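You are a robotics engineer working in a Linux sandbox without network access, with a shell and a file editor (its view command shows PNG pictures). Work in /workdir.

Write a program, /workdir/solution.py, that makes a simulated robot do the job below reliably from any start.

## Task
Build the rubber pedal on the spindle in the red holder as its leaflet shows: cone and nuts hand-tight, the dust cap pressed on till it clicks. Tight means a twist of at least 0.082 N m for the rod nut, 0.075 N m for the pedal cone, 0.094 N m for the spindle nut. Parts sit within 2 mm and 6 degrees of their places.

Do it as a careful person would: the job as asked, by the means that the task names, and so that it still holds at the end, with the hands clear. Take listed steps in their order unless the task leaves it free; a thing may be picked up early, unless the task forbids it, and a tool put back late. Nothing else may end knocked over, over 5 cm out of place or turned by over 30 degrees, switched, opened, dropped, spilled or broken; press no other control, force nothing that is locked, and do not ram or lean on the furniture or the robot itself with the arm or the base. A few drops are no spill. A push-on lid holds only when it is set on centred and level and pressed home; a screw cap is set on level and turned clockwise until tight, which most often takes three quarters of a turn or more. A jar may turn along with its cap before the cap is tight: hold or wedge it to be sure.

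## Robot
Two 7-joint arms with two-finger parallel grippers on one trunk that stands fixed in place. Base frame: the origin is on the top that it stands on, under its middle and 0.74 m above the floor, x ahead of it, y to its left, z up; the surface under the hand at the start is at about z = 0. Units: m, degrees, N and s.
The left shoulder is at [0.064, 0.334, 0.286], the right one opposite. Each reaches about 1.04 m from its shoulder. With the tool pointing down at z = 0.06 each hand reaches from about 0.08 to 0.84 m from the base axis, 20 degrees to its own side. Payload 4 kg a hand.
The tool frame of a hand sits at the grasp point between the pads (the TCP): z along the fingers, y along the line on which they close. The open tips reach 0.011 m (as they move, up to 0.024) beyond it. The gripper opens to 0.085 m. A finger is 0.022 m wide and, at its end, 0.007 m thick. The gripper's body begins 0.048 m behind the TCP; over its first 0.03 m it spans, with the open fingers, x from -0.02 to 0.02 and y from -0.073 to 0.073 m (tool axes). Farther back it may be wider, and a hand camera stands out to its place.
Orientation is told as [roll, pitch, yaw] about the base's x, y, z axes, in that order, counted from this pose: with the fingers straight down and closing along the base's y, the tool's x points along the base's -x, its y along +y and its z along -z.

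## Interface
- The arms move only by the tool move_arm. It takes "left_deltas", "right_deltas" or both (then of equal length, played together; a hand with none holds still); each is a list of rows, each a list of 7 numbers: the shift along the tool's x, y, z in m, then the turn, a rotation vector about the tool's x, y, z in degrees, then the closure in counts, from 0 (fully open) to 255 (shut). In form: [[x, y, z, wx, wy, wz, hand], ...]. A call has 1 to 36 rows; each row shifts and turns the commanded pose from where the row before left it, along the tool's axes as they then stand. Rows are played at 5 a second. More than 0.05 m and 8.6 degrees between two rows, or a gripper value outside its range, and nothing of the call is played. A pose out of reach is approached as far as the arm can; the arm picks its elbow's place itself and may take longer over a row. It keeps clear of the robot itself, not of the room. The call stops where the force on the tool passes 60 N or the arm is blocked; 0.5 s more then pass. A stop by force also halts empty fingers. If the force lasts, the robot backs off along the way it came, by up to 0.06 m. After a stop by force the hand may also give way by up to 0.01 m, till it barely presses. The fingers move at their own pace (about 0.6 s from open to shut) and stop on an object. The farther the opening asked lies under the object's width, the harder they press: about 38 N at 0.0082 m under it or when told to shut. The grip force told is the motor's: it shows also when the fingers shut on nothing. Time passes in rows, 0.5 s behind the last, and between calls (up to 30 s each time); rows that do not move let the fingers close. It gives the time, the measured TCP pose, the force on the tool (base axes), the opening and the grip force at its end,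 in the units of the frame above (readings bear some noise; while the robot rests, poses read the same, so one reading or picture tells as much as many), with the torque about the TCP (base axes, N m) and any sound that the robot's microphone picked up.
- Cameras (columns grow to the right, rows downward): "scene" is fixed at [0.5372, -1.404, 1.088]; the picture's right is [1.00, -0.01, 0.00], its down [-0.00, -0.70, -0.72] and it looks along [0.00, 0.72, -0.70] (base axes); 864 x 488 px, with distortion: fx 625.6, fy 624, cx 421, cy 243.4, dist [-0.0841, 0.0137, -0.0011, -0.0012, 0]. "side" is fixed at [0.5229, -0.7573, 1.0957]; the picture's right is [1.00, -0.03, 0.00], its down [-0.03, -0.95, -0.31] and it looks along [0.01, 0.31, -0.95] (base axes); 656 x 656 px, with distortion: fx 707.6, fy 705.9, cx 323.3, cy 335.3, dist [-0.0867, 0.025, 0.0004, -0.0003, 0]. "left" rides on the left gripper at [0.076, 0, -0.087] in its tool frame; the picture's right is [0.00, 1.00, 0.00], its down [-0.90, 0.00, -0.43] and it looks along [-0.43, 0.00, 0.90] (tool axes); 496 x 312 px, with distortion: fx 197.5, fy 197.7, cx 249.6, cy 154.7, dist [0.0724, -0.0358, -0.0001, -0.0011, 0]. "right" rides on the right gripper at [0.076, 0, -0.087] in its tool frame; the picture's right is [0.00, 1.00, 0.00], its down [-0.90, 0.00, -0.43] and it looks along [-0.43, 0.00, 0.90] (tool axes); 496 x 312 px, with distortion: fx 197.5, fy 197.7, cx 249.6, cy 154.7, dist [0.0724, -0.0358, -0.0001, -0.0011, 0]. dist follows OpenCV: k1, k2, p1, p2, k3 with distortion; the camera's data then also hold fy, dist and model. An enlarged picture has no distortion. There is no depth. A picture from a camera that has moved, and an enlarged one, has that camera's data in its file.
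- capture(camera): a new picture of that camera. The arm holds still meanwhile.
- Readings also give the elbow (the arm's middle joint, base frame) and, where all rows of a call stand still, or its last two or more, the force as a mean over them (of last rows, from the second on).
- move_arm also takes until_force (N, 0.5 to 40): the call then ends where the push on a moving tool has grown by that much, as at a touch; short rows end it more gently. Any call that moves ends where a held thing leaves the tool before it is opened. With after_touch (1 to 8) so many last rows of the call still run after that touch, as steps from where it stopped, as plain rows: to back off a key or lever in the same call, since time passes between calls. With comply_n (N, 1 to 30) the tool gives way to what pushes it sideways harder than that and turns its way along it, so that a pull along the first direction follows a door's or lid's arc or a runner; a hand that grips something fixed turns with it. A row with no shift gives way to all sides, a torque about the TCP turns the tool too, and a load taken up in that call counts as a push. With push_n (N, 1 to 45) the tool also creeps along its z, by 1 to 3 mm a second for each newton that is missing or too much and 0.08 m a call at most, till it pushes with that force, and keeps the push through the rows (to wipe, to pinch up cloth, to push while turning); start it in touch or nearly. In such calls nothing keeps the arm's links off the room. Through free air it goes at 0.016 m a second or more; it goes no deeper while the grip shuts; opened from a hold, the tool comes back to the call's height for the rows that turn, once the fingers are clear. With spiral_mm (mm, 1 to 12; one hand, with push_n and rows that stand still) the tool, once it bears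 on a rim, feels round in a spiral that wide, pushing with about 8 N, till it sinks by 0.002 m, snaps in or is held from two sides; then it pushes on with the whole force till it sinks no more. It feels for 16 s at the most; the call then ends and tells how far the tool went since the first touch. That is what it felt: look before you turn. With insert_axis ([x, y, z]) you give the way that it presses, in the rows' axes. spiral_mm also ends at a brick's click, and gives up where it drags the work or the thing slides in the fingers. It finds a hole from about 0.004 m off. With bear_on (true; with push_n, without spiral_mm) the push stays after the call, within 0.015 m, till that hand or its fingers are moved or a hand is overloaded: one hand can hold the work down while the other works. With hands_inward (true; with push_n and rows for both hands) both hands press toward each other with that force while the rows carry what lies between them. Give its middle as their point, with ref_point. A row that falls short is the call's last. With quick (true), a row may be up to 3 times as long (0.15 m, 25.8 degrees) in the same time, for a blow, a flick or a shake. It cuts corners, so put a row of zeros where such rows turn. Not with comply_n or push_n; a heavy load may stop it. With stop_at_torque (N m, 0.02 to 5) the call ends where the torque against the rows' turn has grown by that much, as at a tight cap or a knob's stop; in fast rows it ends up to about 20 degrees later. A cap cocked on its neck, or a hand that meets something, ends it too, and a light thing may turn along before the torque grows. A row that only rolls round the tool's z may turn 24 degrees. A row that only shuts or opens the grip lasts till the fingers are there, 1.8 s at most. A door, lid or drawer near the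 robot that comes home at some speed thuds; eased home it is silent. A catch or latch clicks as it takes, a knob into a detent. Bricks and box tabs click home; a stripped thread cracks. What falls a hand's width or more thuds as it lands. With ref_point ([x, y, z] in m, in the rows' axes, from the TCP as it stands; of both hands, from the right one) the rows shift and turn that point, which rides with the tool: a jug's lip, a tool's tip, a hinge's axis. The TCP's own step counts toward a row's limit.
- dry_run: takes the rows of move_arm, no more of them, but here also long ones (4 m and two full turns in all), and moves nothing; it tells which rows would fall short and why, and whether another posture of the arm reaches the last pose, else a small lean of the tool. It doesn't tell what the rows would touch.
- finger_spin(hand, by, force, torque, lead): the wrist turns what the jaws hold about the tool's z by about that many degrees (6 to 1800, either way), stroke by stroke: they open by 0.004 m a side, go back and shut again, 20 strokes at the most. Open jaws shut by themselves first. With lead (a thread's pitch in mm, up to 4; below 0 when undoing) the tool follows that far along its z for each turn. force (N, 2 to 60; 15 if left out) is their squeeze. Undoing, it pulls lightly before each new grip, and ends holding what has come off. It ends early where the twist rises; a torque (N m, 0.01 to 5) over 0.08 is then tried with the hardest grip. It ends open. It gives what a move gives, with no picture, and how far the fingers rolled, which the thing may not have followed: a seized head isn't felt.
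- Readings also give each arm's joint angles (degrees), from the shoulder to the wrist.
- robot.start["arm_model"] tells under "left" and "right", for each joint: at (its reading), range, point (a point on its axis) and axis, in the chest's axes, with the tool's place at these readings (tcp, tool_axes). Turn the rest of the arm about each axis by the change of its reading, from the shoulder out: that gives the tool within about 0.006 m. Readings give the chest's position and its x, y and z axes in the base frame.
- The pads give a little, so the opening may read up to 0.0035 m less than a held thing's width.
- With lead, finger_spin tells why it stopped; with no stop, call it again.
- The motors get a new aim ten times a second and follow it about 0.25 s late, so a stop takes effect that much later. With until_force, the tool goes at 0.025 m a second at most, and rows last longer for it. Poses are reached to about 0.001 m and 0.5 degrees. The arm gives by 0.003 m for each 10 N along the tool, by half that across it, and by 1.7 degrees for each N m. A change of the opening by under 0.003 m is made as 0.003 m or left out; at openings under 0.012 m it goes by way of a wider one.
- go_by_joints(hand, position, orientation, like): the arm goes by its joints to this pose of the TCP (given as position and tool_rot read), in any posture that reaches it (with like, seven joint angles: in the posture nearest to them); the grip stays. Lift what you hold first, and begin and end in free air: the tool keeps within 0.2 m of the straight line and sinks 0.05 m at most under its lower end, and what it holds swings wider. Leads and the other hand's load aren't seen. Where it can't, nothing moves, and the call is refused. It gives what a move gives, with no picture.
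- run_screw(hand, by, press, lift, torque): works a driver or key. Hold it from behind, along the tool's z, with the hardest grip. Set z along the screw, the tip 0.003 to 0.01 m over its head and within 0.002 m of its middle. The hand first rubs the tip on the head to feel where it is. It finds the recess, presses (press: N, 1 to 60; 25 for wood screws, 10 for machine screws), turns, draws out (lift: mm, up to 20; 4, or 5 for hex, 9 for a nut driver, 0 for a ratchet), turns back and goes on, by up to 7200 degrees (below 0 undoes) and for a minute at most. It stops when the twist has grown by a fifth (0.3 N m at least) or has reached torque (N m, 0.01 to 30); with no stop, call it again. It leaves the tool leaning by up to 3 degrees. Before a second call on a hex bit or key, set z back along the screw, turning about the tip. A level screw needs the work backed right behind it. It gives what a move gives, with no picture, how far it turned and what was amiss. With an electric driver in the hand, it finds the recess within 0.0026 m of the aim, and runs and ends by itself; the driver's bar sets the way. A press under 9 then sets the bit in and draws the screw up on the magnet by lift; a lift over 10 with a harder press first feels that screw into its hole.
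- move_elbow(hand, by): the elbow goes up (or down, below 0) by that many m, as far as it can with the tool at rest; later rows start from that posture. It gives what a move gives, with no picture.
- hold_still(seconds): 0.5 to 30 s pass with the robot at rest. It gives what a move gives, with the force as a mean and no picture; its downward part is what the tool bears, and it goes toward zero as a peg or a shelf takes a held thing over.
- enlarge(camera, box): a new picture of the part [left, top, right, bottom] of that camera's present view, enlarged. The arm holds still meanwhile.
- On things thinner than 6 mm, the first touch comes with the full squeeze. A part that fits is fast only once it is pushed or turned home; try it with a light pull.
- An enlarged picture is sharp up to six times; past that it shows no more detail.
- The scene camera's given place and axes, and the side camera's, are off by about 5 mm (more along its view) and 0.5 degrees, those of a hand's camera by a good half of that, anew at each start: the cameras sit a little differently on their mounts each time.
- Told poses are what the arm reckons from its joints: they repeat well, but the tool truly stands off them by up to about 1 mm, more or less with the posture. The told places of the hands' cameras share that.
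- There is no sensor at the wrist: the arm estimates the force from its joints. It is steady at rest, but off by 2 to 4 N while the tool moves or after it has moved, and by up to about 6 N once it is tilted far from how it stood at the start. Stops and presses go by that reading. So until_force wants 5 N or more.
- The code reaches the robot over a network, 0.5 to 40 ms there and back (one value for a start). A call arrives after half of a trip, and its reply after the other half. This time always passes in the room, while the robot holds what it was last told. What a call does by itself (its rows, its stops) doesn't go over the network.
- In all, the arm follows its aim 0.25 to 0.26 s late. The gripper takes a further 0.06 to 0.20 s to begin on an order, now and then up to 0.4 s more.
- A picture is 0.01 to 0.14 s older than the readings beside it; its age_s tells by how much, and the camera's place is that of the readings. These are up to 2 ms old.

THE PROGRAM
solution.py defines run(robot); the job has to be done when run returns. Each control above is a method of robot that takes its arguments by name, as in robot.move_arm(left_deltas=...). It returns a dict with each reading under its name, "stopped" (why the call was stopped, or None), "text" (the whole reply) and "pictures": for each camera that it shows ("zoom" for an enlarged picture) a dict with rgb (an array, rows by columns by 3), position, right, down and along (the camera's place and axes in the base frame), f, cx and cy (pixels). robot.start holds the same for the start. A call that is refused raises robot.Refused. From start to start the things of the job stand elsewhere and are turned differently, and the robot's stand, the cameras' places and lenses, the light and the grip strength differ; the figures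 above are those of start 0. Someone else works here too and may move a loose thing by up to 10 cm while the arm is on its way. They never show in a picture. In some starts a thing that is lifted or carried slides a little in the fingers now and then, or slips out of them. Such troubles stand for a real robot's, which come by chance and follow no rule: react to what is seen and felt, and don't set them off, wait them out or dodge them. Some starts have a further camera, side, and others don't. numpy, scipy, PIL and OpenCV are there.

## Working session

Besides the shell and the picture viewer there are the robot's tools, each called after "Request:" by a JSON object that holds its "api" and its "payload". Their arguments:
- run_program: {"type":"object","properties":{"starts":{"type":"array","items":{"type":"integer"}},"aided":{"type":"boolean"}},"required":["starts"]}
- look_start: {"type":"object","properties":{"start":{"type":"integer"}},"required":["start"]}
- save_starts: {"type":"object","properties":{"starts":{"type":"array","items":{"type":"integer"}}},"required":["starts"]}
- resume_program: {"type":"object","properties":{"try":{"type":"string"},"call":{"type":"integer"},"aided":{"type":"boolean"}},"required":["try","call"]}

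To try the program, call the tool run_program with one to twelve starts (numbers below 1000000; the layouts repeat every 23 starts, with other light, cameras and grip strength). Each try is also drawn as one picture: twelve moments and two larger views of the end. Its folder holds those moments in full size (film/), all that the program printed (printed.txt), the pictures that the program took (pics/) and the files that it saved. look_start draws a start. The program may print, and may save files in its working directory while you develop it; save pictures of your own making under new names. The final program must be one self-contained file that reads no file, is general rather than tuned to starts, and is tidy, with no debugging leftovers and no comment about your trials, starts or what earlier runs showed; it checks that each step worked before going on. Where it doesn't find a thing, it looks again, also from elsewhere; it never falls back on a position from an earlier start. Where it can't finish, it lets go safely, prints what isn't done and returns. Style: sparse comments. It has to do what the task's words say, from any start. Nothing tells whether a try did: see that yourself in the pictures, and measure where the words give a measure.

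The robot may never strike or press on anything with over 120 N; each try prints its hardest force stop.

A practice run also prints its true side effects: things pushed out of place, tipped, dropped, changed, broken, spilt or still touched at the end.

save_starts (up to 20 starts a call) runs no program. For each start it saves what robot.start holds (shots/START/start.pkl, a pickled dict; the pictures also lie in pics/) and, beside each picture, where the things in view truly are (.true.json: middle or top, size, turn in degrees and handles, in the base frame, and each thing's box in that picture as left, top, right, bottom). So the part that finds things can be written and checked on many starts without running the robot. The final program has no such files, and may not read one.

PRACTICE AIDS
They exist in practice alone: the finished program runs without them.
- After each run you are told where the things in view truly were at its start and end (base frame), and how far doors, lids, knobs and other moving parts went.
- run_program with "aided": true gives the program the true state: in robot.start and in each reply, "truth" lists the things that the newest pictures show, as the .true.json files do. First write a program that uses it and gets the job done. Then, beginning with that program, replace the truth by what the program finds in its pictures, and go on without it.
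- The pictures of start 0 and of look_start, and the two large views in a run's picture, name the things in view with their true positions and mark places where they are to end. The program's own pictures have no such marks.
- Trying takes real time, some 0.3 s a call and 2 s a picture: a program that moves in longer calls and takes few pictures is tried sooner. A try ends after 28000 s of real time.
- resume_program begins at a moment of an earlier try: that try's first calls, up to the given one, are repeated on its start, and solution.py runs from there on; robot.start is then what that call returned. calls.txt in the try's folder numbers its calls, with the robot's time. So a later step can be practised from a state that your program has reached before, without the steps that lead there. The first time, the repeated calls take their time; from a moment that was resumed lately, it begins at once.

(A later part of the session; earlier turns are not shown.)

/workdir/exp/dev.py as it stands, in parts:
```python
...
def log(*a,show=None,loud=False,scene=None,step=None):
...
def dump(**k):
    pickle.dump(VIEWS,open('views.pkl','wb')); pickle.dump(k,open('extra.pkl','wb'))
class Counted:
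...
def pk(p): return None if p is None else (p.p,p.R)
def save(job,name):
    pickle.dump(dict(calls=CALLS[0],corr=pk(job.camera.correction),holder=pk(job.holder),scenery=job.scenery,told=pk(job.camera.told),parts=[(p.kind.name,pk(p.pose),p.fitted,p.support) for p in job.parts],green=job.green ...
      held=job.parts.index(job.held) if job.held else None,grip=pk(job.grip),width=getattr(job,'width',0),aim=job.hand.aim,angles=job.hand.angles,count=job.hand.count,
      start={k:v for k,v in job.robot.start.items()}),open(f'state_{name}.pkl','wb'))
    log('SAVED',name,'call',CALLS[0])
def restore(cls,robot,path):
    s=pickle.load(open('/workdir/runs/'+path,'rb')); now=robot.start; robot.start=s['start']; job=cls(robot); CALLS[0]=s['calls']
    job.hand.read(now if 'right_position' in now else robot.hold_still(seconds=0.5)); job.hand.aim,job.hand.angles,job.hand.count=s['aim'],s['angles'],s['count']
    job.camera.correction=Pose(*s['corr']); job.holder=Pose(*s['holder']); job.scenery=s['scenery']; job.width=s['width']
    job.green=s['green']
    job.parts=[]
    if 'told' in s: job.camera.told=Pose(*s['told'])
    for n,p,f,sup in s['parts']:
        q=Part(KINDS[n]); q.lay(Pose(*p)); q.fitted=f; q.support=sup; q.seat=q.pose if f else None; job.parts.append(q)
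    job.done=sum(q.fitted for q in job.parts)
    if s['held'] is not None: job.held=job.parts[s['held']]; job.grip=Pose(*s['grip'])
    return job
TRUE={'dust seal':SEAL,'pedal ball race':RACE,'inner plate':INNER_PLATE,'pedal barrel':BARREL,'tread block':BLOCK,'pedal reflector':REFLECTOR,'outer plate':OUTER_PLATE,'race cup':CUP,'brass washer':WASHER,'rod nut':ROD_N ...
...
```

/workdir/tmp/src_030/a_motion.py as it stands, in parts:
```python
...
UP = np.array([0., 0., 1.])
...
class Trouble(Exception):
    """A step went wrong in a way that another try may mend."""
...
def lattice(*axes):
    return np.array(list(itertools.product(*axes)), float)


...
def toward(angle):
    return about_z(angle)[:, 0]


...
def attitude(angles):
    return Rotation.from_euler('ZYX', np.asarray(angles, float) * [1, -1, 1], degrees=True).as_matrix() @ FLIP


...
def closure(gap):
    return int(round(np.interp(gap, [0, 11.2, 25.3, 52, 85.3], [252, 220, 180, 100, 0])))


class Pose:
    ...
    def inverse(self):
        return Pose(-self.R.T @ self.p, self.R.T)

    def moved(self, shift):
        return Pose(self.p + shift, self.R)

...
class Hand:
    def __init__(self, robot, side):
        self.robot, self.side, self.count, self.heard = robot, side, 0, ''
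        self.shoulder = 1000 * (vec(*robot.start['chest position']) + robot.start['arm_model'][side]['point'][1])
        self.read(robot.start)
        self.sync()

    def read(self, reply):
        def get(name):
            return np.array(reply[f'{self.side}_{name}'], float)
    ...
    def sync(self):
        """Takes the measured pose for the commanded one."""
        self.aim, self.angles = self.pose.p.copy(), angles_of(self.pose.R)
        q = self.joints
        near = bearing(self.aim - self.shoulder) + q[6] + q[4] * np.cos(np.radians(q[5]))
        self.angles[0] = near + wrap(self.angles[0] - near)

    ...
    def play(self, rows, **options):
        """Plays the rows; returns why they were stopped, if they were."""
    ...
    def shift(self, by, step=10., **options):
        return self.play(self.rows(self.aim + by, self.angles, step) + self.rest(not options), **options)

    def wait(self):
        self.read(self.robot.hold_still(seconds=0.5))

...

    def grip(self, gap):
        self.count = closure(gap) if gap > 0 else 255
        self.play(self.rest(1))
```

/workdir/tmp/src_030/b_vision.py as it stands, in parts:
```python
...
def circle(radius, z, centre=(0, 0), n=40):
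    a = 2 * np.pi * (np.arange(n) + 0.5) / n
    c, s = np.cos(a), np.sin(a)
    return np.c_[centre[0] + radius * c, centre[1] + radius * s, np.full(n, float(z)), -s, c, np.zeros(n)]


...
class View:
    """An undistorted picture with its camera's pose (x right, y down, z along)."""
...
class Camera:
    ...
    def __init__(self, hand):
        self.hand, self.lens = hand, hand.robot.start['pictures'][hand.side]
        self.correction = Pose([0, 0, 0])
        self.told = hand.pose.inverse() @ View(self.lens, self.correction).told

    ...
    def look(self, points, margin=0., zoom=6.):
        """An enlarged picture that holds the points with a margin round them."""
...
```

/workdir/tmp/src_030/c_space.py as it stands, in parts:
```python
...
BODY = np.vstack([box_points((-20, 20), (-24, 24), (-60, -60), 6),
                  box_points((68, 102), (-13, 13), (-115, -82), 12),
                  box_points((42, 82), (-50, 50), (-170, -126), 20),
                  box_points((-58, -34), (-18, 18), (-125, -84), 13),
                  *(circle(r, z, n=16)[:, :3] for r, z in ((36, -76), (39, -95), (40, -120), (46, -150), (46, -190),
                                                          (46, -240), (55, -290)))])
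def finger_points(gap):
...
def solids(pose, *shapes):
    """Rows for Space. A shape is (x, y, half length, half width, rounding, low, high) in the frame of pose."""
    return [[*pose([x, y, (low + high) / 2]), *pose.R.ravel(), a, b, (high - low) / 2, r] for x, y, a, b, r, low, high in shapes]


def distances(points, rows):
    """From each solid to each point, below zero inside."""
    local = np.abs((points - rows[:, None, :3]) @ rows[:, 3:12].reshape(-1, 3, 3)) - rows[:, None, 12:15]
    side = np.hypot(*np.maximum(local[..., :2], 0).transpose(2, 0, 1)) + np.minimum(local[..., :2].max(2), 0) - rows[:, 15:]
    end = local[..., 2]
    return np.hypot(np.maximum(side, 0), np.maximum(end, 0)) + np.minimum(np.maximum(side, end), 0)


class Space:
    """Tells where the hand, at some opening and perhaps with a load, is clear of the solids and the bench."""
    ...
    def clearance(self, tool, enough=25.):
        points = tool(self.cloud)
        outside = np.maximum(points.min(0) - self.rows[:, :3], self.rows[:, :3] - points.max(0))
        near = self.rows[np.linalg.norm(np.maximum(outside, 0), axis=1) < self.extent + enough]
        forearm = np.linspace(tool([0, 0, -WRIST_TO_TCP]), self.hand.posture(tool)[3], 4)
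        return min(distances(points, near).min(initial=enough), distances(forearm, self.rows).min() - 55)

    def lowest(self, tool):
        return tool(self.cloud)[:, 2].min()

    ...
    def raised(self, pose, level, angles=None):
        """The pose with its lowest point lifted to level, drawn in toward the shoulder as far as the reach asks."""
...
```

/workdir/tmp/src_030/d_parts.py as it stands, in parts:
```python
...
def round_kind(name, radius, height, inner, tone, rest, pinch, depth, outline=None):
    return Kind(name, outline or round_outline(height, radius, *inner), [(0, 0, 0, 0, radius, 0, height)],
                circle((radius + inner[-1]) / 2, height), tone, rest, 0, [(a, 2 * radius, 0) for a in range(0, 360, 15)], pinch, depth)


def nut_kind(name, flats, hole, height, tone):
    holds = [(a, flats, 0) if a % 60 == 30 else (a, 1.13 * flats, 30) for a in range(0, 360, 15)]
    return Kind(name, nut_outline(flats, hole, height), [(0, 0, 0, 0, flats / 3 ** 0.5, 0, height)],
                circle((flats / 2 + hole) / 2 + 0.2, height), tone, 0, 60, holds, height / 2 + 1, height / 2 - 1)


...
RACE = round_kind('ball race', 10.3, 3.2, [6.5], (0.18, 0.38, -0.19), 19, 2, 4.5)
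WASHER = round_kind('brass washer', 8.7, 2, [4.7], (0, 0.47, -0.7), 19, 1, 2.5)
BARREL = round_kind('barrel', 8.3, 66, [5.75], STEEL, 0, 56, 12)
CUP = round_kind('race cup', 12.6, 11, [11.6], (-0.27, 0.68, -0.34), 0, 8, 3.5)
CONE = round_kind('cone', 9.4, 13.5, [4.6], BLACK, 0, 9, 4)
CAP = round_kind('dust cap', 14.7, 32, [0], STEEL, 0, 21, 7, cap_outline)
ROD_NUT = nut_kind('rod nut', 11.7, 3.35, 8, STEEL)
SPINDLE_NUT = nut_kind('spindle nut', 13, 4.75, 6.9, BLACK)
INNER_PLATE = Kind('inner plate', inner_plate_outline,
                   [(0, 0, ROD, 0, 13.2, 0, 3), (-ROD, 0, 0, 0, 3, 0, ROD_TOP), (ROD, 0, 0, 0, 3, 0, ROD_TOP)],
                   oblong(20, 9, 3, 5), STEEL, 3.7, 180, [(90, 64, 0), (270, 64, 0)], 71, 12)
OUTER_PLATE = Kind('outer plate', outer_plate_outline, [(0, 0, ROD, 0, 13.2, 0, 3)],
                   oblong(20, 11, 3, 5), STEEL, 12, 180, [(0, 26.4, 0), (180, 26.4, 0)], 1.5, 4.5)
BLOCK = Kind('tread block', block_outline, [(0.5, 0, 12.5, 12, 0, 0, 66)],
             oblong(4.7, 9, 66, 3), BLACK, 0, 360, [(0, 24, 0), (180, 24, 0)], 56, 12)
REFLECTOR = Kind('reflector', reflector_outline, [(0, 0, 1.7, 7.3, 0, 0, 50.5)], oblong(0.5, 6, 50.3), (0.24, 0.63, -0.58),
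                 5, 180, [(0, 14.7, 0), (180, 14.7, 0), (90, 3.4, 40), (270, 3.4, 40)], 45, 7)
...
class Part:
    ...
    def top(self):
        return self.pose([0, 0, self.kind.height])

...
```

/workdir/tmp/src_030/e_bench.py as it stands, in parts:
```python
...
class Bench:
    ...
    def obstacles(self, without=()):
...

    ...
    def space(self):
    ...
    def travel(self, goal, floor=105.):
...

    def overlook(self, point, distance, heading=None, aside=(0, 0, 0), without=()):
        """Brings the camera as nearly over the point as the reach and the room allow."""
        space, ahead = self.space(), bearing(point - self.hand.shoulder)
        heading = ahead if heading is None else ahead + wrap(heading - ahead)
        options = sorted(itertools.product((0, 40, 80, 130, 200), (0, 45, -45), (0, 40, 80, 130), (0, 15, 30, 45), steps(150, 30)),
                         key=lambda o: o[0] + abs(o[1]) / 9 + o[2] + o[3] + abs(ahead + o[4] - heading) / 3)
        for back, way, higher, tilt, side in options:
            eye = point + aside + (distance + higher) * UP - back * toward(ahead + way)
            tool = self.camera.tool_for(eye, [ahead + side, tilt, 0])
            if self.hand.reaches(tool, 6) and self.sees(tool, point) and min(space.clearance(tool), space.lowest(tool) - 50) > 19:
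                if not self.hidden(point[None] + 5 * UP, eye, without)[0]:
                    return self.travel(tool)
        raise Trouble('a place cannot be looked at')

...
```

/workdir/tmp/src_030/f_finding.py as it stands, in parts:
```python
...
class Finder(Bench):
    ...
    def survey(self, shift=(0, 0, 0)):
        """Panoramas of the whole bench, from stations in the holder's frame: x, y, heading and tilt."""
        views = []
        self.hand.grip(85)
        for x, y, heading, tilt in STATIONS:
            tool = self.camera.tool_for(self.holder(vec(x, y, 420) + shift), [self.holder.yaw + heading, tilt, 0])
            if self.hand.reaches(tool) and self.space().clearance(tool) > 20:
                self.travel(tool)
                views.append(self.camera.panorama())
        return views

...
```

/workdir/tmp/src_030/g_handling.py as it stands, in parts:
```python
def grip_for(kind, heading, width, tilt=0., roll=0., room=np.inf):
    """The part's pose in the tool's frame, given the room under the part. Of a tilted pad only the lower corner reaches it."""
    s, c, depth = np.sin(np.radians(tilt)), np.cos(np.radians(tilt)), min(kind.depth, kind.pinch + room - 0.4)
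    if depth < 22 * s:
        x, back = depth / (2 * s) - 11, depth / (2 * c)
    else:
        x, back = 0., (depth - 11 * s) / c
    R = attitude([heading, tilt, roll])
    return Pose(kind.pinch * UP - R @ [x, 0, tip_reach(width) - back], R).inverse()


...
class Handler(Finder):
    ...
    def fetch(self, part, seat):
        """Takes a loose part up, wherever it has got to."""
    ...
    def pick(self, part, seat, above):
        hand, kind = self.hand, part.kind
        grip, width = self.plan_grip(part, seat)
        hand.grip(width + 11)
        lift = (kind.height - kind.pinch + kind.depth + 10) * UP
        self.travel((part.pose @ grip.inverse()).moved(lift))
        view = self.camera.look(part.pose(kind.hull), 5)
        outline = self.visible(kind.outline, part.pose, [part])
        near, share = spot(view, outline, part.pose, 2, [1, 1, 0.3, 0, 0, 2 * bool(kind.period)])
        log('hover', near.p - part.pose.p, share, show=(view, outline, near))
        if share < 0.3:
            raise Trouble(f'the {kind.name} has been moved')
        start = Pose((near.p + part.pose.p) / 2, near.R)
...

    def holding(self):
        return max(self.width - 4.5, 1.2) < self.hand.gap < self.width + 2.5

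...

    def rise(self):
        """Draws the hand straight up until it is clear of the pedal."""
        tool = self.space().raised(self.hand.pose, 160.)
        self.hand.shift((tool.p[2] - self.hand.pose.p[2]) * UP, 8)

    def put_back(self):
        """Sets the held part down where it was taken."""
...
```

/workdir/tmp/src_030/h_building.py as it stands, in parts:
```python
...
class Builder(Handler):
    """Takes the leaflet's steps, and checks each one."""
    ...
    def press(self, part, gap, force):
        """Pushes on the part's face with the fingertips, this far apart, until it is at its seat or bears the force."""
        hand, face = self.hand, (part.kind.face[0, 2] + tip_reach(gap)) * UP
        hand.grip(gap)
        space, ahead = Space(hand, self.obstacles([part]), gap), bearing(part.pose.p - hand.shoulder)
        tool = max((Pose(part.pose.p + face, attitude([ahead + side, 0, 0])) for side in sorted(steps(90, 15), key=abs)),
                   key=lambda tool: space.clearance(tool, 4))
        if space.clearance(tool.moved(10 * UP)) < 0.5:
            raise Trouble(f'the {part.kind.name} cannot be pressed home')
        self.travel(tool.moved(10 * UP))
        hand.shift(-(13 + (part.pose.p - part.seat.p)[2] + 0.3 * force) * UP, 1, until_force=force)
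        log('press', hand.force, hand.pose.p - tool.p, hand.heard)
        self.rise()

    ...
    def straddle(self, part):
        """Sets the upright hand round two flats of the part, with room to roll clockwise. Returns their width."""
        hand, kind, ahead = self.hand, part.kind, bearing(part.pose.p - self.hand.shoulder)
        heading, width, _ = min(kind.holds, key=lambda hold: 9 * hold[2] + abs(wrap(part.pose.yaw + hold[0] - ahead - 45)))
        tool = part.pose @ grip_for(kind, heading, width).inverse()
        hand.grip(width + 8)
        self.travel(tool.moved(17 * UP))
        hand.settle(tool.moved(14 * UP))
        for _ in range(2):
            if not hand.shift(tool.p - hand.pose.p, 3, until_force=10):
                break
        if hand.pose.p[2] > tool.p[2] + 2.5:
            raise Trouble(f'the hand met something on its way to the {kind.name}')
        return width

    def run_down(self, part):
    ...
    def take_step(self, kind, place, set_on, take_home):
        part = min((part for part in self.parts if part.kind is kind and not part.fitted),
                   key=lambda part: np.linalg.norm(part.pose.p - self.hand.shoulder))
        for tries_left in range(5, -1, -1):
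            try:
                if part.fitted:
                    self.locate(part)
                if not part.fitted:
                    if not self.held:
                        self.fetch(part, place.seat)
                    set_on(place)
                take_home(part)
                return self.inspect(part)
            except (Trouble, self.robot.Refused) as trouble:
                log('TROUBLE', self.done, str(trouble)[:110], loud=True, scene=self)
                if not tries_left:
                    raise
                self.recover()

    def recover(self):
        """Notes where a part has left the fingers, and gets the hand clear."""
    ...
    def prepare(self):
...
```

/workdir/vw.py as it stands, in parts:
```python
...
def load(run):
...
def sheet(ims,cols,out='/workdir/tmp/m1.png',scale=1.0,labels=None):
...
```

```bash
cd /workdir; cat > tmp/e1.py <<'EOF'
from tmp.sub import sub
A,C,D,E,F,Gf,H=['src/'+n for n in 'a_motion.py c_space.py d_parts.py e_bench.py f_finding.py g_handling.py h_building.py'.split()]
sub(A,"""    def grip(self, gap):""",'''    def unflip(self):
        """Takes the arm by its joints, from its present pose to the same one with the shoulder facing ahead."""
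        orientation = Rotation.from_matrix(self.pose.R @ np.diag([-1., 1., -1.])).as_euler('xyz', degrees=True)
        self.read(self.robot.go_by_joints(hand=self.side, position=(self.pose.p / 1000).tolist(),
                                          orientation=orientation.tolist(), like=[0, 0, 0, 90, 0, 90, 0]))
        self.sync()

    def grip(self, gap):''')
sub(E,"""    def overlook(self""",'''    def rise(self, level=160.):
        """Draws the hand straight up until it is clear of the pedal."""
        tool = self.space().raised(self.hand.pose, level)
        self.hand.shift((tool.p[2] - self.hand.pose.p[2]) * UP, 8)

    def set_gap(self, gap):
        """Opens or shuts the empty hand, higher up if the fingers would meet something on their way."""
        hand, rows = self.hand, self.obstacles()
        if min(Space(hand, rows, between).clearance(hand.pose) for between in np.linspace(hand.gap, gap, 5)) < 8:
            self.rise(175.)
        hand.grip(gap)

    def untwist(self):
        """Working close in can flip the shoulder over, which leaves its joints near their limits."""
        if abs(self.hand.joints[0]) > 100:
            self.travel(Pose(self.hand.shoulder + [315, 0, 110], attitude([0, 0, 0])))
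            self.hand.unflip()

    def overlook(self''')
sub(Gf,'''    def rise(self):
        """Draws the hand straight up until it is clear of the pedal."""
        tool = self.space().raised(self.hand.pose, 160.)
        self.hand.shift((tool.p[2] - self.hand.pose.p[2]) * UP, 8)

''','')
sub(F,"self.hand.grip(85)","self.set_gap(85)",2)
sub(Gf,"        hand.grip(width + 11)\n","        self.set_gap(width + 11)\n")
sub(H,"        hand.grip(gap)\n        space","        self.set_gap(gap)\n        space")
sub(H,"        hand.grip(width + 8)\n        self.travel","        self.set_gap(width + 8)\n        self.travel")
sub(H,"        self.hand.grip(85)\n","        self.set_gap(85)\n",2)
sub(H,"""            try:
                if part.fitted:""","""            try:
                self.untwist()
                if part.fitted:""")
sub(D,"[(a, 2 * radius, 0) for a in range(0, 360, 15)]","[(a, 2 * radius, 0) for a in range(0, 360, 5)]")
sub(D,"else (a, 1.13 * flats, 30) for a in range(0, 360, 15)]","else (a, 1.13 * flats, 30) for a in range(0, 360, 5)]")
sub(Gf,"min(kind.depth, kind.pinch + room - 0.4)","min(kind.depth, kind.pinch + max(room, 0) - 0.4)")
sub(Gf,"""        for _ in range(2):
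            if not hand.shift(tool.p - hand.pose.p, 3, until_force=8):
                break
        log('at', tool.inverse()(hand.pose.p))
        if np.linalg.norm(hand.pose.p - tool.p) > 2.2:
            raise Trouble(f'the hand met something on its way to the {kind.name}')
""","""        self.descend(tool)
        if part.top[2] < self.holder.p[2] + 6:
            hand.shift(-5 * UP, 0.5, until_force=6)
            log('touch', tool.inverse()(hand.pose.p), hand.force, self.space().lowest(hand.pose))
            part.pose.p[2] += hand.pose.p[2] - tool.p[2]
""")
sub(Gf,"""    def holding(self):""",'''    def descend(self, tool):
        """Lowers the open fingers round a part."""
        for _ in range(2):
            if not self.hand.shift(tool.p - self.hand.pose.p, 3, until_force=8):
                break
        log('at', tool.inverse()(self.hand.pose.p))
        if np.linalg.norm(self.hand.pose.p - tool.p) > 2.4:
            raise Trouble('the fingers met something on their way down')

    def holding(self):''')
sub(H,"""        for _ in range(2):
            if not hand.shift(tool.p - hand.pose.p, 3, until_force=10):
                break
        if hand.pose.p[2] > tool.p[2] + 2.5:
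            raise Trouble(f'the hand met something on its way to the {kind.name}')
""","        self.descend(tool)\n")
EOF
./py tmp/e1.py; cat > exp/e16.py <<'EOF'
def run(robot):
    import traceback,random
    robot=Counted(robot); job=Builder(robot); hand=job.hand
    rng=random.Random(int(1e5*robot.start['right_position'][0]))
    try:
        LABEL[0]='pano'; job.prepare(); save(job,0)
        # the hand from the side
        job.travel(Pose([480,-560,250],attitude([-90,0,0])))
        for gap in (85,36,10):
            hand.grip(gap); c=robot.start['pictures']['scene']; d=np.c_[c['right'],c['down'],c['along']].T@(hand.pose([0,0,-50])-1000*np.array(c['position']))
            u=d[:2]/d[2]*c['f']+[c['cx'],c['cy']]; h=100/d[2]*c['f']
            v=View(robot.enlarge(camera='scene',box=[float(x) for x in (u[0]-h,u[1]-h,u[0]+h,u[1]+h)])['pictures']['zoom'],Pose([0,0,0]))
            pickle.dump((v.rgb,v.f,v.centre,pk(v.camera),pk(hand.pose),hand.gap),open(f'side_{gap}.pkl','wb'))
        # flip and unflip
        job.travel(Pose(hand.shoulder+[420,0,110],attitude([0,0,0]))); log('q',hand.joints)
        hand.read(robot.go_by_joints(hand='right',position=(hand.pose.p/1000).tolist(),orientation=[0,0,180],like=[-165,-20,-165,70,0,90,0])); hand.sync(); log('flipped',hand.joints,hand.pose.p,hand.angles)
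        job.travel(Pose([600,-400,220],attitude([-20,0,0]))); log('q',hand.joints)
        job.untwist(); log('unflipped',hand.joints,hand.pose.p,hand.angles)
        def truth_of(part,near):
            job.travel(job.space().raised(Pose(hand.shoulder+[330,0,110],attitude([0,0,0])),300)); hand.wait(); hand.wait()
            c=robot.start['pictures']['scene']; CALLS[0]+=1
            T=robot.r.enlarge(camera='scene',box=[0,0,*map(float,c['rgb'].shape[1::-1])])['truth']
            others=[p.pose.p for p in job.parts if p.kind is part.kind and p is not part and not p.lost]
            T=[t for t in T if TRUE.get(t['name']) is part.kind and all(np.linalg.norm(1000*np.array(t['centre'])[:2]-o[:2])>12 for o in others)]
            return min(T,key=lambda t:np.linalg.norm(1000*np.array(t['centre'])[:2]-near[:2])) if T else None
        for kind in (REFLECTOR,BARREL,BLOCK,ROD_NUT,CONE,CAP,CUP,SPINDLE_NUT,WASHER,REFLECTOR,BLOCK,INNER_PLATE,RACE,OUTER_PLATE):
            part=[p for p in job.parts if p.kind is kind and not getattr(p,'used',0)][0]; part.used=1; LABEL[0]=kind.name
            try:
                job.untwist(); job.fetch(part,job.holder.moved(120*UP))
                rows=np.array(job.obstacles()); spots=job.holder(np.c_[lattice(range(-200,200,10),range(-200,100,10)),np.full(1200,3.)])
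                room=distances(spots,rows).min(0)-0.3*np.maximum(0,np.linalg.norm(spots-hand.shoulder*[1,1,0],axis=1)-600); spot_=spots[room.argmax()]
                way=toward(rng.uniform(0,360)); speed=rng.choice((11,22)); z=rng.choice((105,105,150))
                tool=Pose(spot_*[1,1,0]+z*UP-(5*speed+10)*way,(hand.pose@job.grip).R)@job.grip.inverse()
                job.travel(tool); r=hand.rows(hand.aim+5*speed*way,hand.angles,speed+.1); hand.count=closure(job.width+14); r+=hand.rows(hand.aim+4*speed*way,hand.angles,speed+.1)
                hand.play(r); job.held=None; hand.grip(job.width+14); job.rise(); part.lost=True
                t=truth_of(part,spot_); log('DROP',kind.name,'speed',speed*5,'z',z,'->',t and (np.round(1000*np.array(t['centre'])-spot_*[1,1,0]),'tilt',t['tilt'],'yaw',t['yaw']),loud=False)
                if t:
                    p=1000*np.array(t['centre']); job.scenery[len(job.scenery)]=solids(Pose(p*[1,1,0]),(0,0,0,0,max(kind.height/2,14) if t['tilt']>20 else 20,0,28 if t['tilt']>20 else kind.height))
                    if 20<t['tilt'] or kind in(WASHER,OUTER_PLATE):
                        job.set_gap(85); LABEL[0]='lying '+kind.name; job.overlook(p+30*UP,170); job.camera.look(p,45)
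            except (Trouble,robot.Refused) as e:
                log('TROUBLE',kind.name,e); job.recover()
                if job.held: job.put_back()
        LABEL[0]='after'; job.survey(); save(job,'end')
    except Exception as e: log('CRASH',traceback.format_exc()); print('CRASH',repr(e)[:100])
    finally: dump(truth=robot.truth,holder=pk(job.holder))
EOF
./dv.sh e16
```

```text
(no output)
```

Request:
{"api": "run_program", "payload": {"starts": [0,3,5,11,12,16], "aided": true}}

```text
start 0: the program ran to its end; ended at 590 s after 452 calls; force stops 0; side effects: pedal block0 on the floor; picture: runs/031_start0/film.png
truly, at the start (base frame, m): dust seal middle [0.404, -0.333, 0.021], turned -36.0 degrees; pedal ball race middle [0.438, -0.358, 0.021], turned -36.0 degrees; inner plate middle [0.521, -0.26, 0.043], turned -55.0 degrees; pedal barrel middle [0.567, -0.233, 0.033], turned -3.0 degrees; tread block middle [0.587, -0.174, 0.033], turned 4.0 degrees; tread block middle [0.635, -0.262, 0.033], turned 73.0 degrees; pedal reflector middle [0.748, -0.331, 0.031], turned -46.0 degrees; pedal reflector middle [0.783, -0.366, 0.031], turned -46.0 degrees; outer plate middle [0.863, -0.455, 0.014], turned -45.0 degrees; race cup middle [0.703, -0.356, 0.005], turned -46.0 degrees; pedal ball race middle [0.472, -0.382, 0.021], turned -36.0 degrees; brass washer middle [0.506, -0.407, 0.02], turned -36.0 degrees; rod nut middle [0.488, -0.534, 0.004], turned 63.0 degrees; rod nut middle [0.842, -0.503, 0.004], turned 98.0 degrees; pedal cone middle [0.836, -0.632, 0.007], turned -120.0 degrees; spindle nut middle [0.74, -0.51, 0.004], turned -163.0 degrees
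truly, at the end (base frame, m): dust seal middle [0.404, -0.333, 0.021], turned -35.0 degrees; pedal ball race middle [0.438, -0.358, 0.021], turned -36.0 degrees; inner plate middle [0.523, -0.286, 0.043], turned -55.0 degrees; pedal barrel middle [0.647, -0.518, 0.009], turned -86.0 degrees; tread block middle [-0.555, 0.598, -0.727], turned 126.0 degrees; tread block middle [0.618, -0.262, 0.033], turned 73.0 degrees; pedal reflector middle [0.643, -0.638, 0.007], turned -46.0 degrees; pedal reflector middle [0.783, -0.364, 0.031], turned -46.0 degrees; outer plate middle [0.756, -0.488, 0.002], turned -46.0 degrees; race cup middle [0.487, -0.487, 0.005], turned -48.0 degrees; pedal ball race middle [0.472, -0.382, 0.021], turned -36.0 degrees; brass washer middle [0.565, -0.586, 0.001], turned -37.0 degrees; rod nut middle [0.532, -0.534, 0.004], turned 62.0 degrees; rod nut middle [0.842, -0.503, 0.004], turned 98.0 degrees; pedal cone middle [0.546, -0.193, 0.007], turned -117.0 degrees; spindle nut middle [0.596, -0.417, 0.004], turned -163.0 degrees

start 3: the program ran to its end; ended at 436 s after 320 calls; force stops 0; side effects: none; picture: runs/031_start3/film.png
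truly, at the start (base frame, m): dust seal middle [0.362, -0.256, 0.021], turned -45.0 degrees; pedal ball race middle [0.392, -0.286, 0.021], turned -45.0 degrees; inner plate middle [0.58, -0.245, 0.043], turned -150.0 degrees; pedal barrel middle [0.725, -0.394, 0.033], turned 149.0 degrees; tread block middle [0.575, -0.353, 0.033], turned -53.0 degrees; tread block middle [0.373, -0.174, 0.033], turned 59.0 degrees; pedal reflector middle [0.782, -0.331, 0.031], turned -45.0 degrees; pedal reflector middle [0.817, -0.367, 0.031], turned -45.0 degrees; outer plate middle [0.906, -0.485, 0.014], turned -39.0 degrees; race cup middle [0.524, -0.457, 0.005], turned -112.0 degrees; pedal ball race middle [0.421, -0.315, 0.021], turned -45.0 degrees; brass washer middle [0.451, -0.345, 0.02], turned -45.0 degrees; rod nut middle [0.482, -0.177, 0.004], turned 124.0 degrees; rod nut middle [0.609, -0.136, 0.004], turned 168.0 degrees; pedal cone middle [0.633, -0.538, 0.007], turned -125.0 degrees; spindle nut middle [0.655, -0.205, 0.004], turned 11.0 degrees
truly, at the end (base frame, m): dust seal middle [0.362, -0.256, 0.021], turned -45.0 degrees; pedal ball race middle [0.392, -0.286, 0.021], turned -45.0 degrees; inner plate middle [0.58, -0.245, 0.043], turned -150.0 degrees; pedal barrel middle [0.807, -0.409, 0.009], turned 22.0 degrees; tread block middle [0.546, -0.355, 0.033], turned -57.0 degrees; tread block middle [0.394, -0.128, 0.013], turned 63.0 degrees; pedal reflector middle [0.578, -0.424, 0.002], turned 18.0 degrees; pedal reflector middle [0.629, -0.482, 0.026], turned -46.0 degrees; outer plate middle [0.906, -0.485, 0.014], turned -39.0 degrees; race cup middle [0.45, -0.246, 0.005], turned -109.0 degrees; pedal ball race middle [0.421, -0.315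, 0.021], turned -45.0 degrees; brass washer middle [0.558, -0.496, 0.001], turned 56.0 degrees; rod nut middle [0.536, -0.173, 0.004], turned 120.0 degrees; rod nut middle [0.609, -0.136, 0.004], turned 168.0 degrees; pedal cone middle [0.61, -0.552, 0.007], turned -116.0 degrees; spindle nut middle [0.487, -0.424, 0.004], turned 11.0 degrees
CRASH Trouble('a move was stopped: stopped in row 32 (right hand): the held thing left the tool; the comma

start 5: the program ran to its end; ended at 589 s after 444 calls; force stops 0; side effects: none; picture: runs/031_start5/film.png
truly, at the start (base frame, m): dust seal middle [0.39, -0.269, 0.021], turned -44.0 degrees; pedal ball race middle [0.421, -0.298, 0.021], turned -44.0 degrees; inner plate middle [0.544, -0.083, 0.043], turned 68.0 degrees; pedal barrel middle [0.555, -0.433, 0.033], turned -150.0 degrees; tread block middle [0.514, -0.298, 0.033], turned -46.0 degrees; tread block middle [0.57, 0.046, 0.033], turned -160.0 degrees; pedal reflector middle [0.771, -0.397, 0.031], turned -43.0 degrees; pedal reflector middle [0.807, -0.431, 0.031], turned -43.0 degrees; outer plate middle [0.858, -0.505, 0.014], turned -49.0 degrees; race cup middle [0.745, -0.34, 0.005], turned -64.0 degrees; pedal ball race middle [0.451, -0.327, 0.021], turned -44.0 degrees; brass washer middle [0.481, -0.357, 0.02], turned -44.0 degrees; rod nut middle [0.686, -0.217, 0.004], turned -97.0 degrees; rod nut middle [0.626, -0.551, 0.004], turned 135.0 degrees; pedal cone middle [0.612, -0.219, 0.007], turned -6.0 degrees; spindle nut middle [0.684, -0.522, 0.004], turned -77.0 degrees
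truly, at the end (base frame, m): dust seal middle [0.39, -0.269, 0.021], turned -44.0 degrees; pedal ball race middle [0.686, -0.447, 0.002], turned -43.0 degrees; inner plate middle [0.544, -0.082, 0.043], turned 68.0 degrees; pedal barrel middle [0.594, -0.468, 0.009], turned -158.0 degrees; tread block middle [0.542, -0.27, 0.033], turned -37.0 degrees; tread block middle [0.584, -0.222, 0.033], turned -160.0 degrees; pedal reflector middle [0.522, -0.426, 0.007], turned -43.0 degrees; pedal reflector middle [0.479, -0.183, 0.002], turned 15.0 degrees; outer plate middle [0.644, -0.192, 0.002], turned -47.0 degrees; race cup middle [0.591, -0.379, 0.005], turned -69.0 degrees; pedal ball race middle [0.451, -0.327, 0.021], turned -44.0 degrees; brass washer middle [0.651, -0.599, 0.001], turned 32.0 degrees; rod nut middle [0.686, -0.217, 0.004], turned -97.0 degrees; rod nut middle [0.604, -0.135, 0.004], turned 141.0 degrees; pedal cone middle [0.611, -0.516, 0.009], turned 13.0 degrees; spindle nut middle [0.684, -0.521, 0.004], turned -77.0 degrees

start 11: the program ran to its end; ended at 689 s after 494 calls; force stops 0; side effects: pedal block0 on the floor; pedal lens0 on the floor; picture: runs/031_start11/film.png
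truly, at the start (base frame, m): dust seal middle [0.398, -0.333, 0.021], turned -45.0 degrees; pedal ball race middle [0.428, -0.362, 0.021], turned -45.0 degrees; inner plate middle [0.621, -0.192, 0.043], turned -115.0 degrees; pedal barrel middle [0.742, -0.408, 0.033], turned 104.0 degrees; tread block middle [0.688, -0.237, 0.033], turned 4.0 degrees; tread block middle [0.687, -0.442, 0.033], turned -14.0 degrees; pedal reflector middle [0.82, -0.327, 0.031], turned -77.0 degrees; pedal reflector middle [0.831, -0.376, 0.031], turned -77.0 degrees; outer plate middle [0.794, -0.545, 0.014], turned -22.0 degrees; race cup middle [0.76, -0.466, 0.005], turned 176.0 degrees; pedal ball race middle [0.457, -0.392, 0.021], turned -45.0 degrees; brass washer middle [0.487, -0.422, 0.02], turned -45.0 degrees; rod nut middle [0.747, -0.26, 0.004], turned -78.0 degrees; rod nut middle [0.647, -0.496, 0.004], turned 164.0 degrees; pedal cone middle [0.445, -0.263, 0.007], turned 122.0 degrees; spindle nut middle [0.538, -0.213, 0.004], turned -164.0 degrees
truly, at the end (base frame, m): dust seal middle [0.398, -0.333, 0.021], turned -45.0 degrees; pedal ball race middle [0.428, -0.362, 0.021], turned -45.0 degrees; inner plate middle [0.621, -0.191, 0.043], turned -115.0 degrees; pedal barrel middle [0.741, -0.408, 0.033], turned 104.0 degrees; tread block middle [0.581, -0.513, -0.727], turned 2.0 degrees; tread block middle [0.671, -0.468, 0.033], turned -22.0 degrees; pedal reflector middle [1.152, -1.023, -0.738], turned -78.0 degrees; pedal reflector middle [0.564, -0.096, 0.002], turned -162.0 degrees; outer plate middle [0.65, -0.594, 0.002], turned -23.0 degrees; race cup middle [1.162, -0.765, 0.013], turned -55.0 degrees; pedal ball race middle [0.457,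 -0.392, 0.021], turned -45.0 degrees; brass washer middle [0.452, -0.242, 0.001], turned -46.0 degrees; rod nut middle [0.747, -0.26, 0.004], turned -78.0 degrees; rod nut middle [0.519, -0.301, 0.004], turned 157.0 degrees; pedal cone middle [0.594, -0.41, 0.007], turned 134.0 degrees; spindle nut middle [0.503, -0.165, 0.004], turned -173.0 degrees
CRASH Trouble('a pose is out of reach')

start 12: the program ran to its end; ended at 571 s after 440 calls; force stops 0; side effects: pedal inner on the floor; pedal lens1 on the floor; pedal cage1 on the floor; picture: runs/031_start12/film.png
truly, at the start (base frame, m): dust seal middle [0.435, -0.324, 0.021], turned -45.0 degrees; pedal ball race middle [0.465, -0.353, 0.021], turned -45.0 degrees; inner plate middle [0.547, -0.155, 0.043], turned -81.0 degrees; pedal barrel middle [0.395, -0.241, 0.033], turned -61.0 degrees; tread block middle [0.469, -0.208, 0.033], turned 76.0 degrees; tread block middle [0.687, -0.172, 0.033], turned 151.0 degrees; pedal reflector middle [0.812, -0.326, 0.031], turned -39.0 degrees; pedal reflector middle [0.851, -0.358, 0.031], turned -39.0 degrees; outer plate middle [0.72, -0.456, 0.014], turned -53.0 degrees; race cup middle [0.613, -0.423, 0.005], turned -171.0 degrees; pedal ball race middle [0.495, -0.383, 0.021], turned -45.0 degrees; brass washer middle [0.525, -0.412, 0.02], turned -45.0 degrees; rod nut middle [0.729, -0.542, 0.004], turned 15.0 degrees; rod nut middle [0.774, -0.396, 0.004], turned -12.0 degrees; pedal cone middle [0.59, -0.26, 0.007], turned -171.0 degrees; spindle nut middle [0.598, -0.466, 0.004], turned 48.0 degrees
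truly, at the end (base frame, m): dust seal middle [0.435, -0.324, 0.021], turned -45.0 degrees; pedal ball race middle [0.465, -0.353, 0.021], turned -45.0 degrees; inner plate middle [0.941, -0.246, -0.732], turned 114.0 degrees; pedal barrel middle [0.57, -0.232, 0.009], turned -50.0 degrees; tread block middle [0.422, -0.216, 0.013], turned 85.0 degrees; tread block middle [0.687, -0.169, 0.033], turned 151.0 degrees; pedal reflector middle [0.656, -0.552, 0.007], turned -62.0 degrees; pedal reflector middle [0.321, -0.509, -0.738], turned 148.0 degrees; outer plate middle [0.579, -0.545, 0.002], turned -48.0 degrees; race cup middle [0.611, -0.413, 0.005], turned -161.0 degrees; pedal ball race middle [-0.143, -1.303, -0.738], turned -80.0 degrees; brass washer middle [0.564, -0.449, 0.001], turned 145.0 degrees; rod nut middle [0.619, -0.151, 0.004], turned 19.0 degrees; rod nut middle [0.774, -0.396, 0.004], turned -12.0 degrees; pedal cone middle [0.59, -0.26, 0.007], turned -171.0 degrees; spindle nut middle [0.451, -0.39, 0.004], turned 52.0 degrees

start 16: the program ran to its end; ended at 561 s after 444 calls; force stops 0; side effects: pedal lens0 on the floor; picture: runs/031_start16/film.png
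truly, at the start (base frame, m): dust seal middle [0.324, -0.244, 0.021], turned -40.0 degrees; pedal ball race middle [0.356, -0.271, 0.021], turned -40.0 degrees; inner plate middle [0.564, -0.238, 0.043], turned 174.0 degrees; pedal barrel middle [0.673, -0.199, 0.033], turned 39.0 degrees; tread block middle [0.448, -0.194, 0.033], turned 83.0 degrees; tread block middle [0.608, -0.415, 0.033], turned 141.0 degrees; pedal reflector middle [0.776, -0.303, 0.031], turned -42.0 degrees; pedal reflector middle [0.814, -0.336, 0.031], turned -42.0 degrees; outer plate middle [0.811, -0.482, 0.014], turned -65.0 degrees; race cup middle [0.678, -0.536, 0.005], turned 144.0 degrees; pedal ball race middle [0.388, -0.298, 0.021], turned -40.0 degrees; brass washer middle [0.421, -0.325, 0.02], turned -40.0 degrees; rod nut middle [0.522, -0.453, 0.004], turned -20.0 degrees; rod nut middle [0.7, -0.588, 0.004], turned 2.0 degrees; pedal cone middle [0.741, -0.425, 0.007], turned -46.0 degrees; spindle nut middle [0.475, -0.424, 0.004], turned 37.0 degrees
truly, at the end (base frame, m): dust seal middle [0.324, -0.244, 0.021], turned -40.0 degrees; pedal ball race middle [0.591, -0.248, 0.002], turned 105.0 degrees; inner plate middle [0.629, -0.193, 0.043], turned 174.0 degrees; pedal barrel middle [0.535, -0.168, 0.009], turned -23.0 degrees; tread block middle [0.578, -0.358, 0.013], turned 82.0 degrees; tread block middle [0.61, -0.437, 0.033], turned 137.0 degrees; pedal reflector middle [0.568, -0.502, -0.733], turned -49.0 degrees; pedal reflector middle [0.682, -0.563, 0.002], turned 166.0 degrees; outer plate middle [0.639, -0.51, 0.002], turned -60.0 degrees; race cup middle [0.637, -0.61, 0.005], turned 139.0 degrees; pedal ball race middle [0.388, -0.298,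 0.021], turned -40.0 degrees; brass washer middle [0.514, -0.298, 0.001], turned 40.0 degrees; rod nut middle [0.522, -0.453, 0.004], turned -20.0 degrees; rod nut middle [0.456, -0.236, 0.004], turned 12.0 degrees; pedal cone middle [0.694, -0.447, 0.007], turned -59.0 degrees; spindle nut middle [0.46, -0.413, 0.004], turned 38.0 degrees
```

```bash
cd /workdir; grep -h "flipped\|\] q " runs/031_start{0,3}/log.txt; for s in 0 3 5 11 12 16; do grep -h "DROP\|TROUBLE" runs/031_start$s/log.txt | sed "s/array//; s/'//g; s/  */ /g; s/^\[[0-9]*\]/$s/" | cut -c1-130; done | sort -k2,4 -s | sed 's/DROP //; s/speed //; s/, yaw.*//'
```

```text
[88] q [-17.6  16.5 -24.4  72.4   6.9  92.5  -5.4]
[89] flipped [-164.4  -16.3 -151.9   72.5   -7.6   93.    11.2] [ 481.4 -334.6  395.1] [ 0.1 -0.  -0.1]
[91] q [-173.6  -38.4 -149.1   71.7  -19.4   75.     3.7]
[93] unflipped [-15.3   0.7 -14.1  89.4  -0.1  90.    0.9] [ 376.  -335.   396.5] [-0.3 -0.1  0.3]
[86] q [-16.9  16.2 -23.2  72.4   6.6  92.5  -4.9]
[87] flipped [-165.7  -16.4 -153.5   72.    -7.4   93.5   11. ] [ 481.6 -334.6  396.3] [ 0.2 -0.2  0.2]
[89] q [-174.2  -38.  -150.2   72.1  -18.6   74.2    3.5]
[91] unflipped [-19.1   0.7 -17.7  89.5   0.   89.8   1.2] [ 375.9 -336.7  396.1] [-0.3  0.1  0.2]
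5 ball race 55 z 105 -> (([-1., -2., 2.]), tilt, 0
12 ball race 110 z 105 -> (([-723., -780., -738.]), tilt, 180
16 ball race 55 z 105 -> (([18., -1., 2.]), tilt, 0
0 barrel 110 z 105 -> (([54., 5., 9.]), tilt, 90
5 barrel 55 z 150 -> (([ 7., -26., 9.]), tilt, 90
12 barrel 110 z 105 -> (([54., 44., 9.]), tilt, 90
16 barrel 110 z 150 -> (([-17., -27., 9.]), tilt, 90
0 brass washer 110 z 105 -> (([-14., 8., 1.]), tilt, 0
3 brass washer 110 z 105 -> (([-1., 5., 1.]), tilt, 180
5 brass washer 110 z 105 -> (([-0., -6., 1.]), tilt, 180
11 brass washer 55 z 105 -> (([-0., -2., 1.]), tilt, 0
12 brass washer 55 z 150 -> (([-2., 60., 1.]), tilt, 180
16 brass washer 110 z 105 -> (([ 5., -1., 1.]), tilt, 180
0 cone 55 z 150 -> (([-27., 12., 7.]), tilt, 180
3 cone 110 z 150 -> (([-5., 6., 7.]), tilt, 0
5 cone 110 z 105 -> (([-12., 49., 9.]), tilt, 90
11 cone 55 z 105 -> (([0., 0., 7.]), tilt, 0
16 cone 55 z 105 -> (([1., 6., 7.]), tilt, 0
0 dust cap 110 z 105 -> None
11 dust cap 110 z 105 -> None
12 dust cap 55 z 105 -> None
16 dust cap 55 z 150 -> None
0 inner plate 110 z 150 -> (([-1., -3., 43.]), tilt, 0
12 inner plate 55 z 105 -> (([ 361., 277., -732.]), tilt, 98
16 inner plate 55 z 105 -> (([-1., -2., 43.]), tilt, 0
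0 outer plate 55 z 150 -> (([0., 1., 2.]), tilt, 0
5 outer plate 55 z 105 -> (([-1., -2., 2.]), tilt, 0
11 outer plate 55 z 150 -> (([-0., -0., 2.]), tilt, 0
12 outer plate 55 z 105 -> (([ -1., -22., 2.]), tilt, 0
16 outer plate 55 z 150 -> (([-4., -8., 2.]), tilt, 180
0 race cup 110 z 150 -> (([14., 0., 5.]), tilt, 0
3 race cup 110 z 150 -> (([-18., -21., 5.]), tilt, 0
5 race cup 110 z 105 -> (([17., -5., 5.]), tilt, 0
12 race cup 110 z 105 -> (([ -5., -10., 5.]), tilt, 0
16 race cup 110 z 105 -> (([-13., -16., 5.]), tilt, 0
0 reflector 110 z 150 -> (([15., 6., 7.]), tilt, 90
3 reflector 110 z 105 -> (([-30., 14., 2.]), tilt, 90
3 reflector 55 z 105 -> (([-7., -1., 26.]), tilt, 2
5 reflector 55 z 105 -> (([-17., 14., 2.]), tilt, 90
5 reflector 55 z 150 -> (([19., 18., 7.]), tilt, 90
11 reflector 110 z 105 -> (([ 502., -429., -738.]), tilt, 90
11 reflector 55 z 105 -> (([-9., 24., 2.]), tilt, 90
12 reflector 55 z 105 -> (([33., 14., 7.]), tilt, 90
12 reflector 55 z 150 -> (([ 76., -29., 7.]), tilt, 90
16 reflector 110 z 150 -> (([ -11., 21., -733.]), tilt, 90
16 reflector 110 z 105 -> (([ 11., -32., 2.]), tilt, 90
0 rod nut 110 z 105 -> (([10., 3., 4.]), tilt, 0
3 rod nut 110 z 105 -> (([11., -4., 4.]), tilt, 0
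5 rod nut 110 z 105 -> (([-5., 5., 4.]), tilt, 0
11 rod nut 55 z 105 -> (([3., 3., 4.]), tilt, 0
12 rod nut 110 z 105 -> (([ 4., -2., 4.]), tilt, 0
16 rod nut 55 z 105 -> (([-4., -3., 4.]), tilt, 0
0 spindle nut 110 z 105 -> (([10., 28., 4.]), tilt, 0
3 spindle nut 55 z 105 -> (([-1., 6., 4.]), tilt, 0
11 spindle nut 110 z 150 -> (([-6., 19., 4.]), tilt, 0
12 spindle nut 55 z 150 -> (([-115., 119., 4.]), tilt, 180
16 spindle nut 110 z 150 -> (([-6., -3., 4.]), tilt, 0
0 tread block 55 z 105 -> (([-1113., 1171., -727.]), tilt, 90
0 tread block 55 z 150 -> (([ 2., -0., 33.]), tilt, 0
3 tread block 110 z 105 -> (([ 1., -9., 33.]), tilt, 0
5 tread block 110 z 105 -> (([ 11., -10., 33.]), tilt, 0
5 tread block 110 z 105 -> (([-11., -11., 33.]), tilt, 0
11 tread block 55 z 105 -> (([ -69., 81., -727.]), tilt, 90
11 tread block 55 z 150 -> (([-8., -1., 33.]), tilt, 0
12 tread block 110 z 105 -> (([-45., 10., 13.]), tilt, 90
16 tread block 110 z 105 -> (([48., 2., 13.]), tilt, 90
16 tread block 110 z 150 -> (([-12., 2., 33.]), tilt, 0
0 TROUBLE ball race a pose is out of reach
11 TROUBLE ball race a pose is out of reach
12 TROUBLE ball race a place cannot be looked at
3 TROUBLE barrel a move was stopped: stopped in row 11 (right hand): the held thing left the tool; the commanded pose is now the m
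11 TROUBLE barrel a pose is out of reach
12 TROUBLE cone the cone cannot be reached
3 TROUBLE dust cap a pose is out of reach
5 TROUBLE dust cap a move was stopped: stopped in row 19 (right hand): the held thing left the tool; the commanded pose is now the
5 TROUBLE inner plate a pose is out of reach
11 TROUBLE inner plate a pose is out of reach
12 TROUBLE inner plate a place cannot be looked at
11 TROUBLE race cup a move was stopped: stopped in row 35 (right hand): the held thing left the tool; the commanded pose is now th
0 TROUBLE reflector a pose is out of reach
11 TROUBLE reflector a place cannot be looked at
16 TROUBLE reflector a place cannot be looked at
5 TROUBLE spindle nut a pose is out of reach
0 TROUBLE tread block a place cannot be looked at
3 TROUBLE tread block a pose is out of reach
11 TROUBLE tread block a place cannot be looked at
12 TROUBLE tread block there is no free way for the hand
```

```bash
cd /workdir; cat > tmp/t47.py <<'EOF'
from tmp.st import *
ims=[];lab=[]
for s in (0,3,5,11,12,16):
    for i,v in enumerate(load(f'031_start{s}')):
        if v['label'].startswith('lying') and not any(k in v['label'] for k in('washer','outer')): ims.append(v['rgb']); lab.append(f"{s}:{i} {v['label'][6:]}")
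print(lab,ims[0].shape); sheet(ims,4,scale=0.62,labels=lab)
ims=[]
for gap in (85,36,10):
    rgb,f,c,cam,tool,g=pickle.load(open(f'runs/031_start0/side_{gap}.pkl','rb')); cam=Pose(*cam); tool=Pose(*tool)
    P=tool(np.vstack([finger_points(g),BODY])); d=cam.inverse()(P); uv=d[:,:2]/d[:,2:]*f+c
    k=520/rgb.shape[0]; im=np.ascontiguousarray(cv2.resize(((rgb/255.)**.6*255).astype(np.uint8),None,fx=k,fy=k,interpolation=cv2.INTER_CUBIC))
    for u in uv*k: cv2.circle(im,(int(u[0]),int(u[1])),1,(255,0,0),-1)
    ims.append(im[:, (im.shape[1]-440)//2:(im.shape[1]+440)//2])
sheet(ims,3,out='/workdir/tmp/m2.png')
EOF
./py tmp/t47.py
```

```text
['0:29 reflector', '0:34 barrel', '0:47 cone', '3:29 reflector', '5:29 reflector', '5:34 barrel', '5:47 cone', '5:69 reflector', '11:66 reflector', '12:29 reflector', '12:34 barrel', '12:39 tread block', '12:57 spindle nut', '12:67 reflector', '16:33 barrel', '16:38 tread block', '16:68 reflector'] (312, 496, 3)
```

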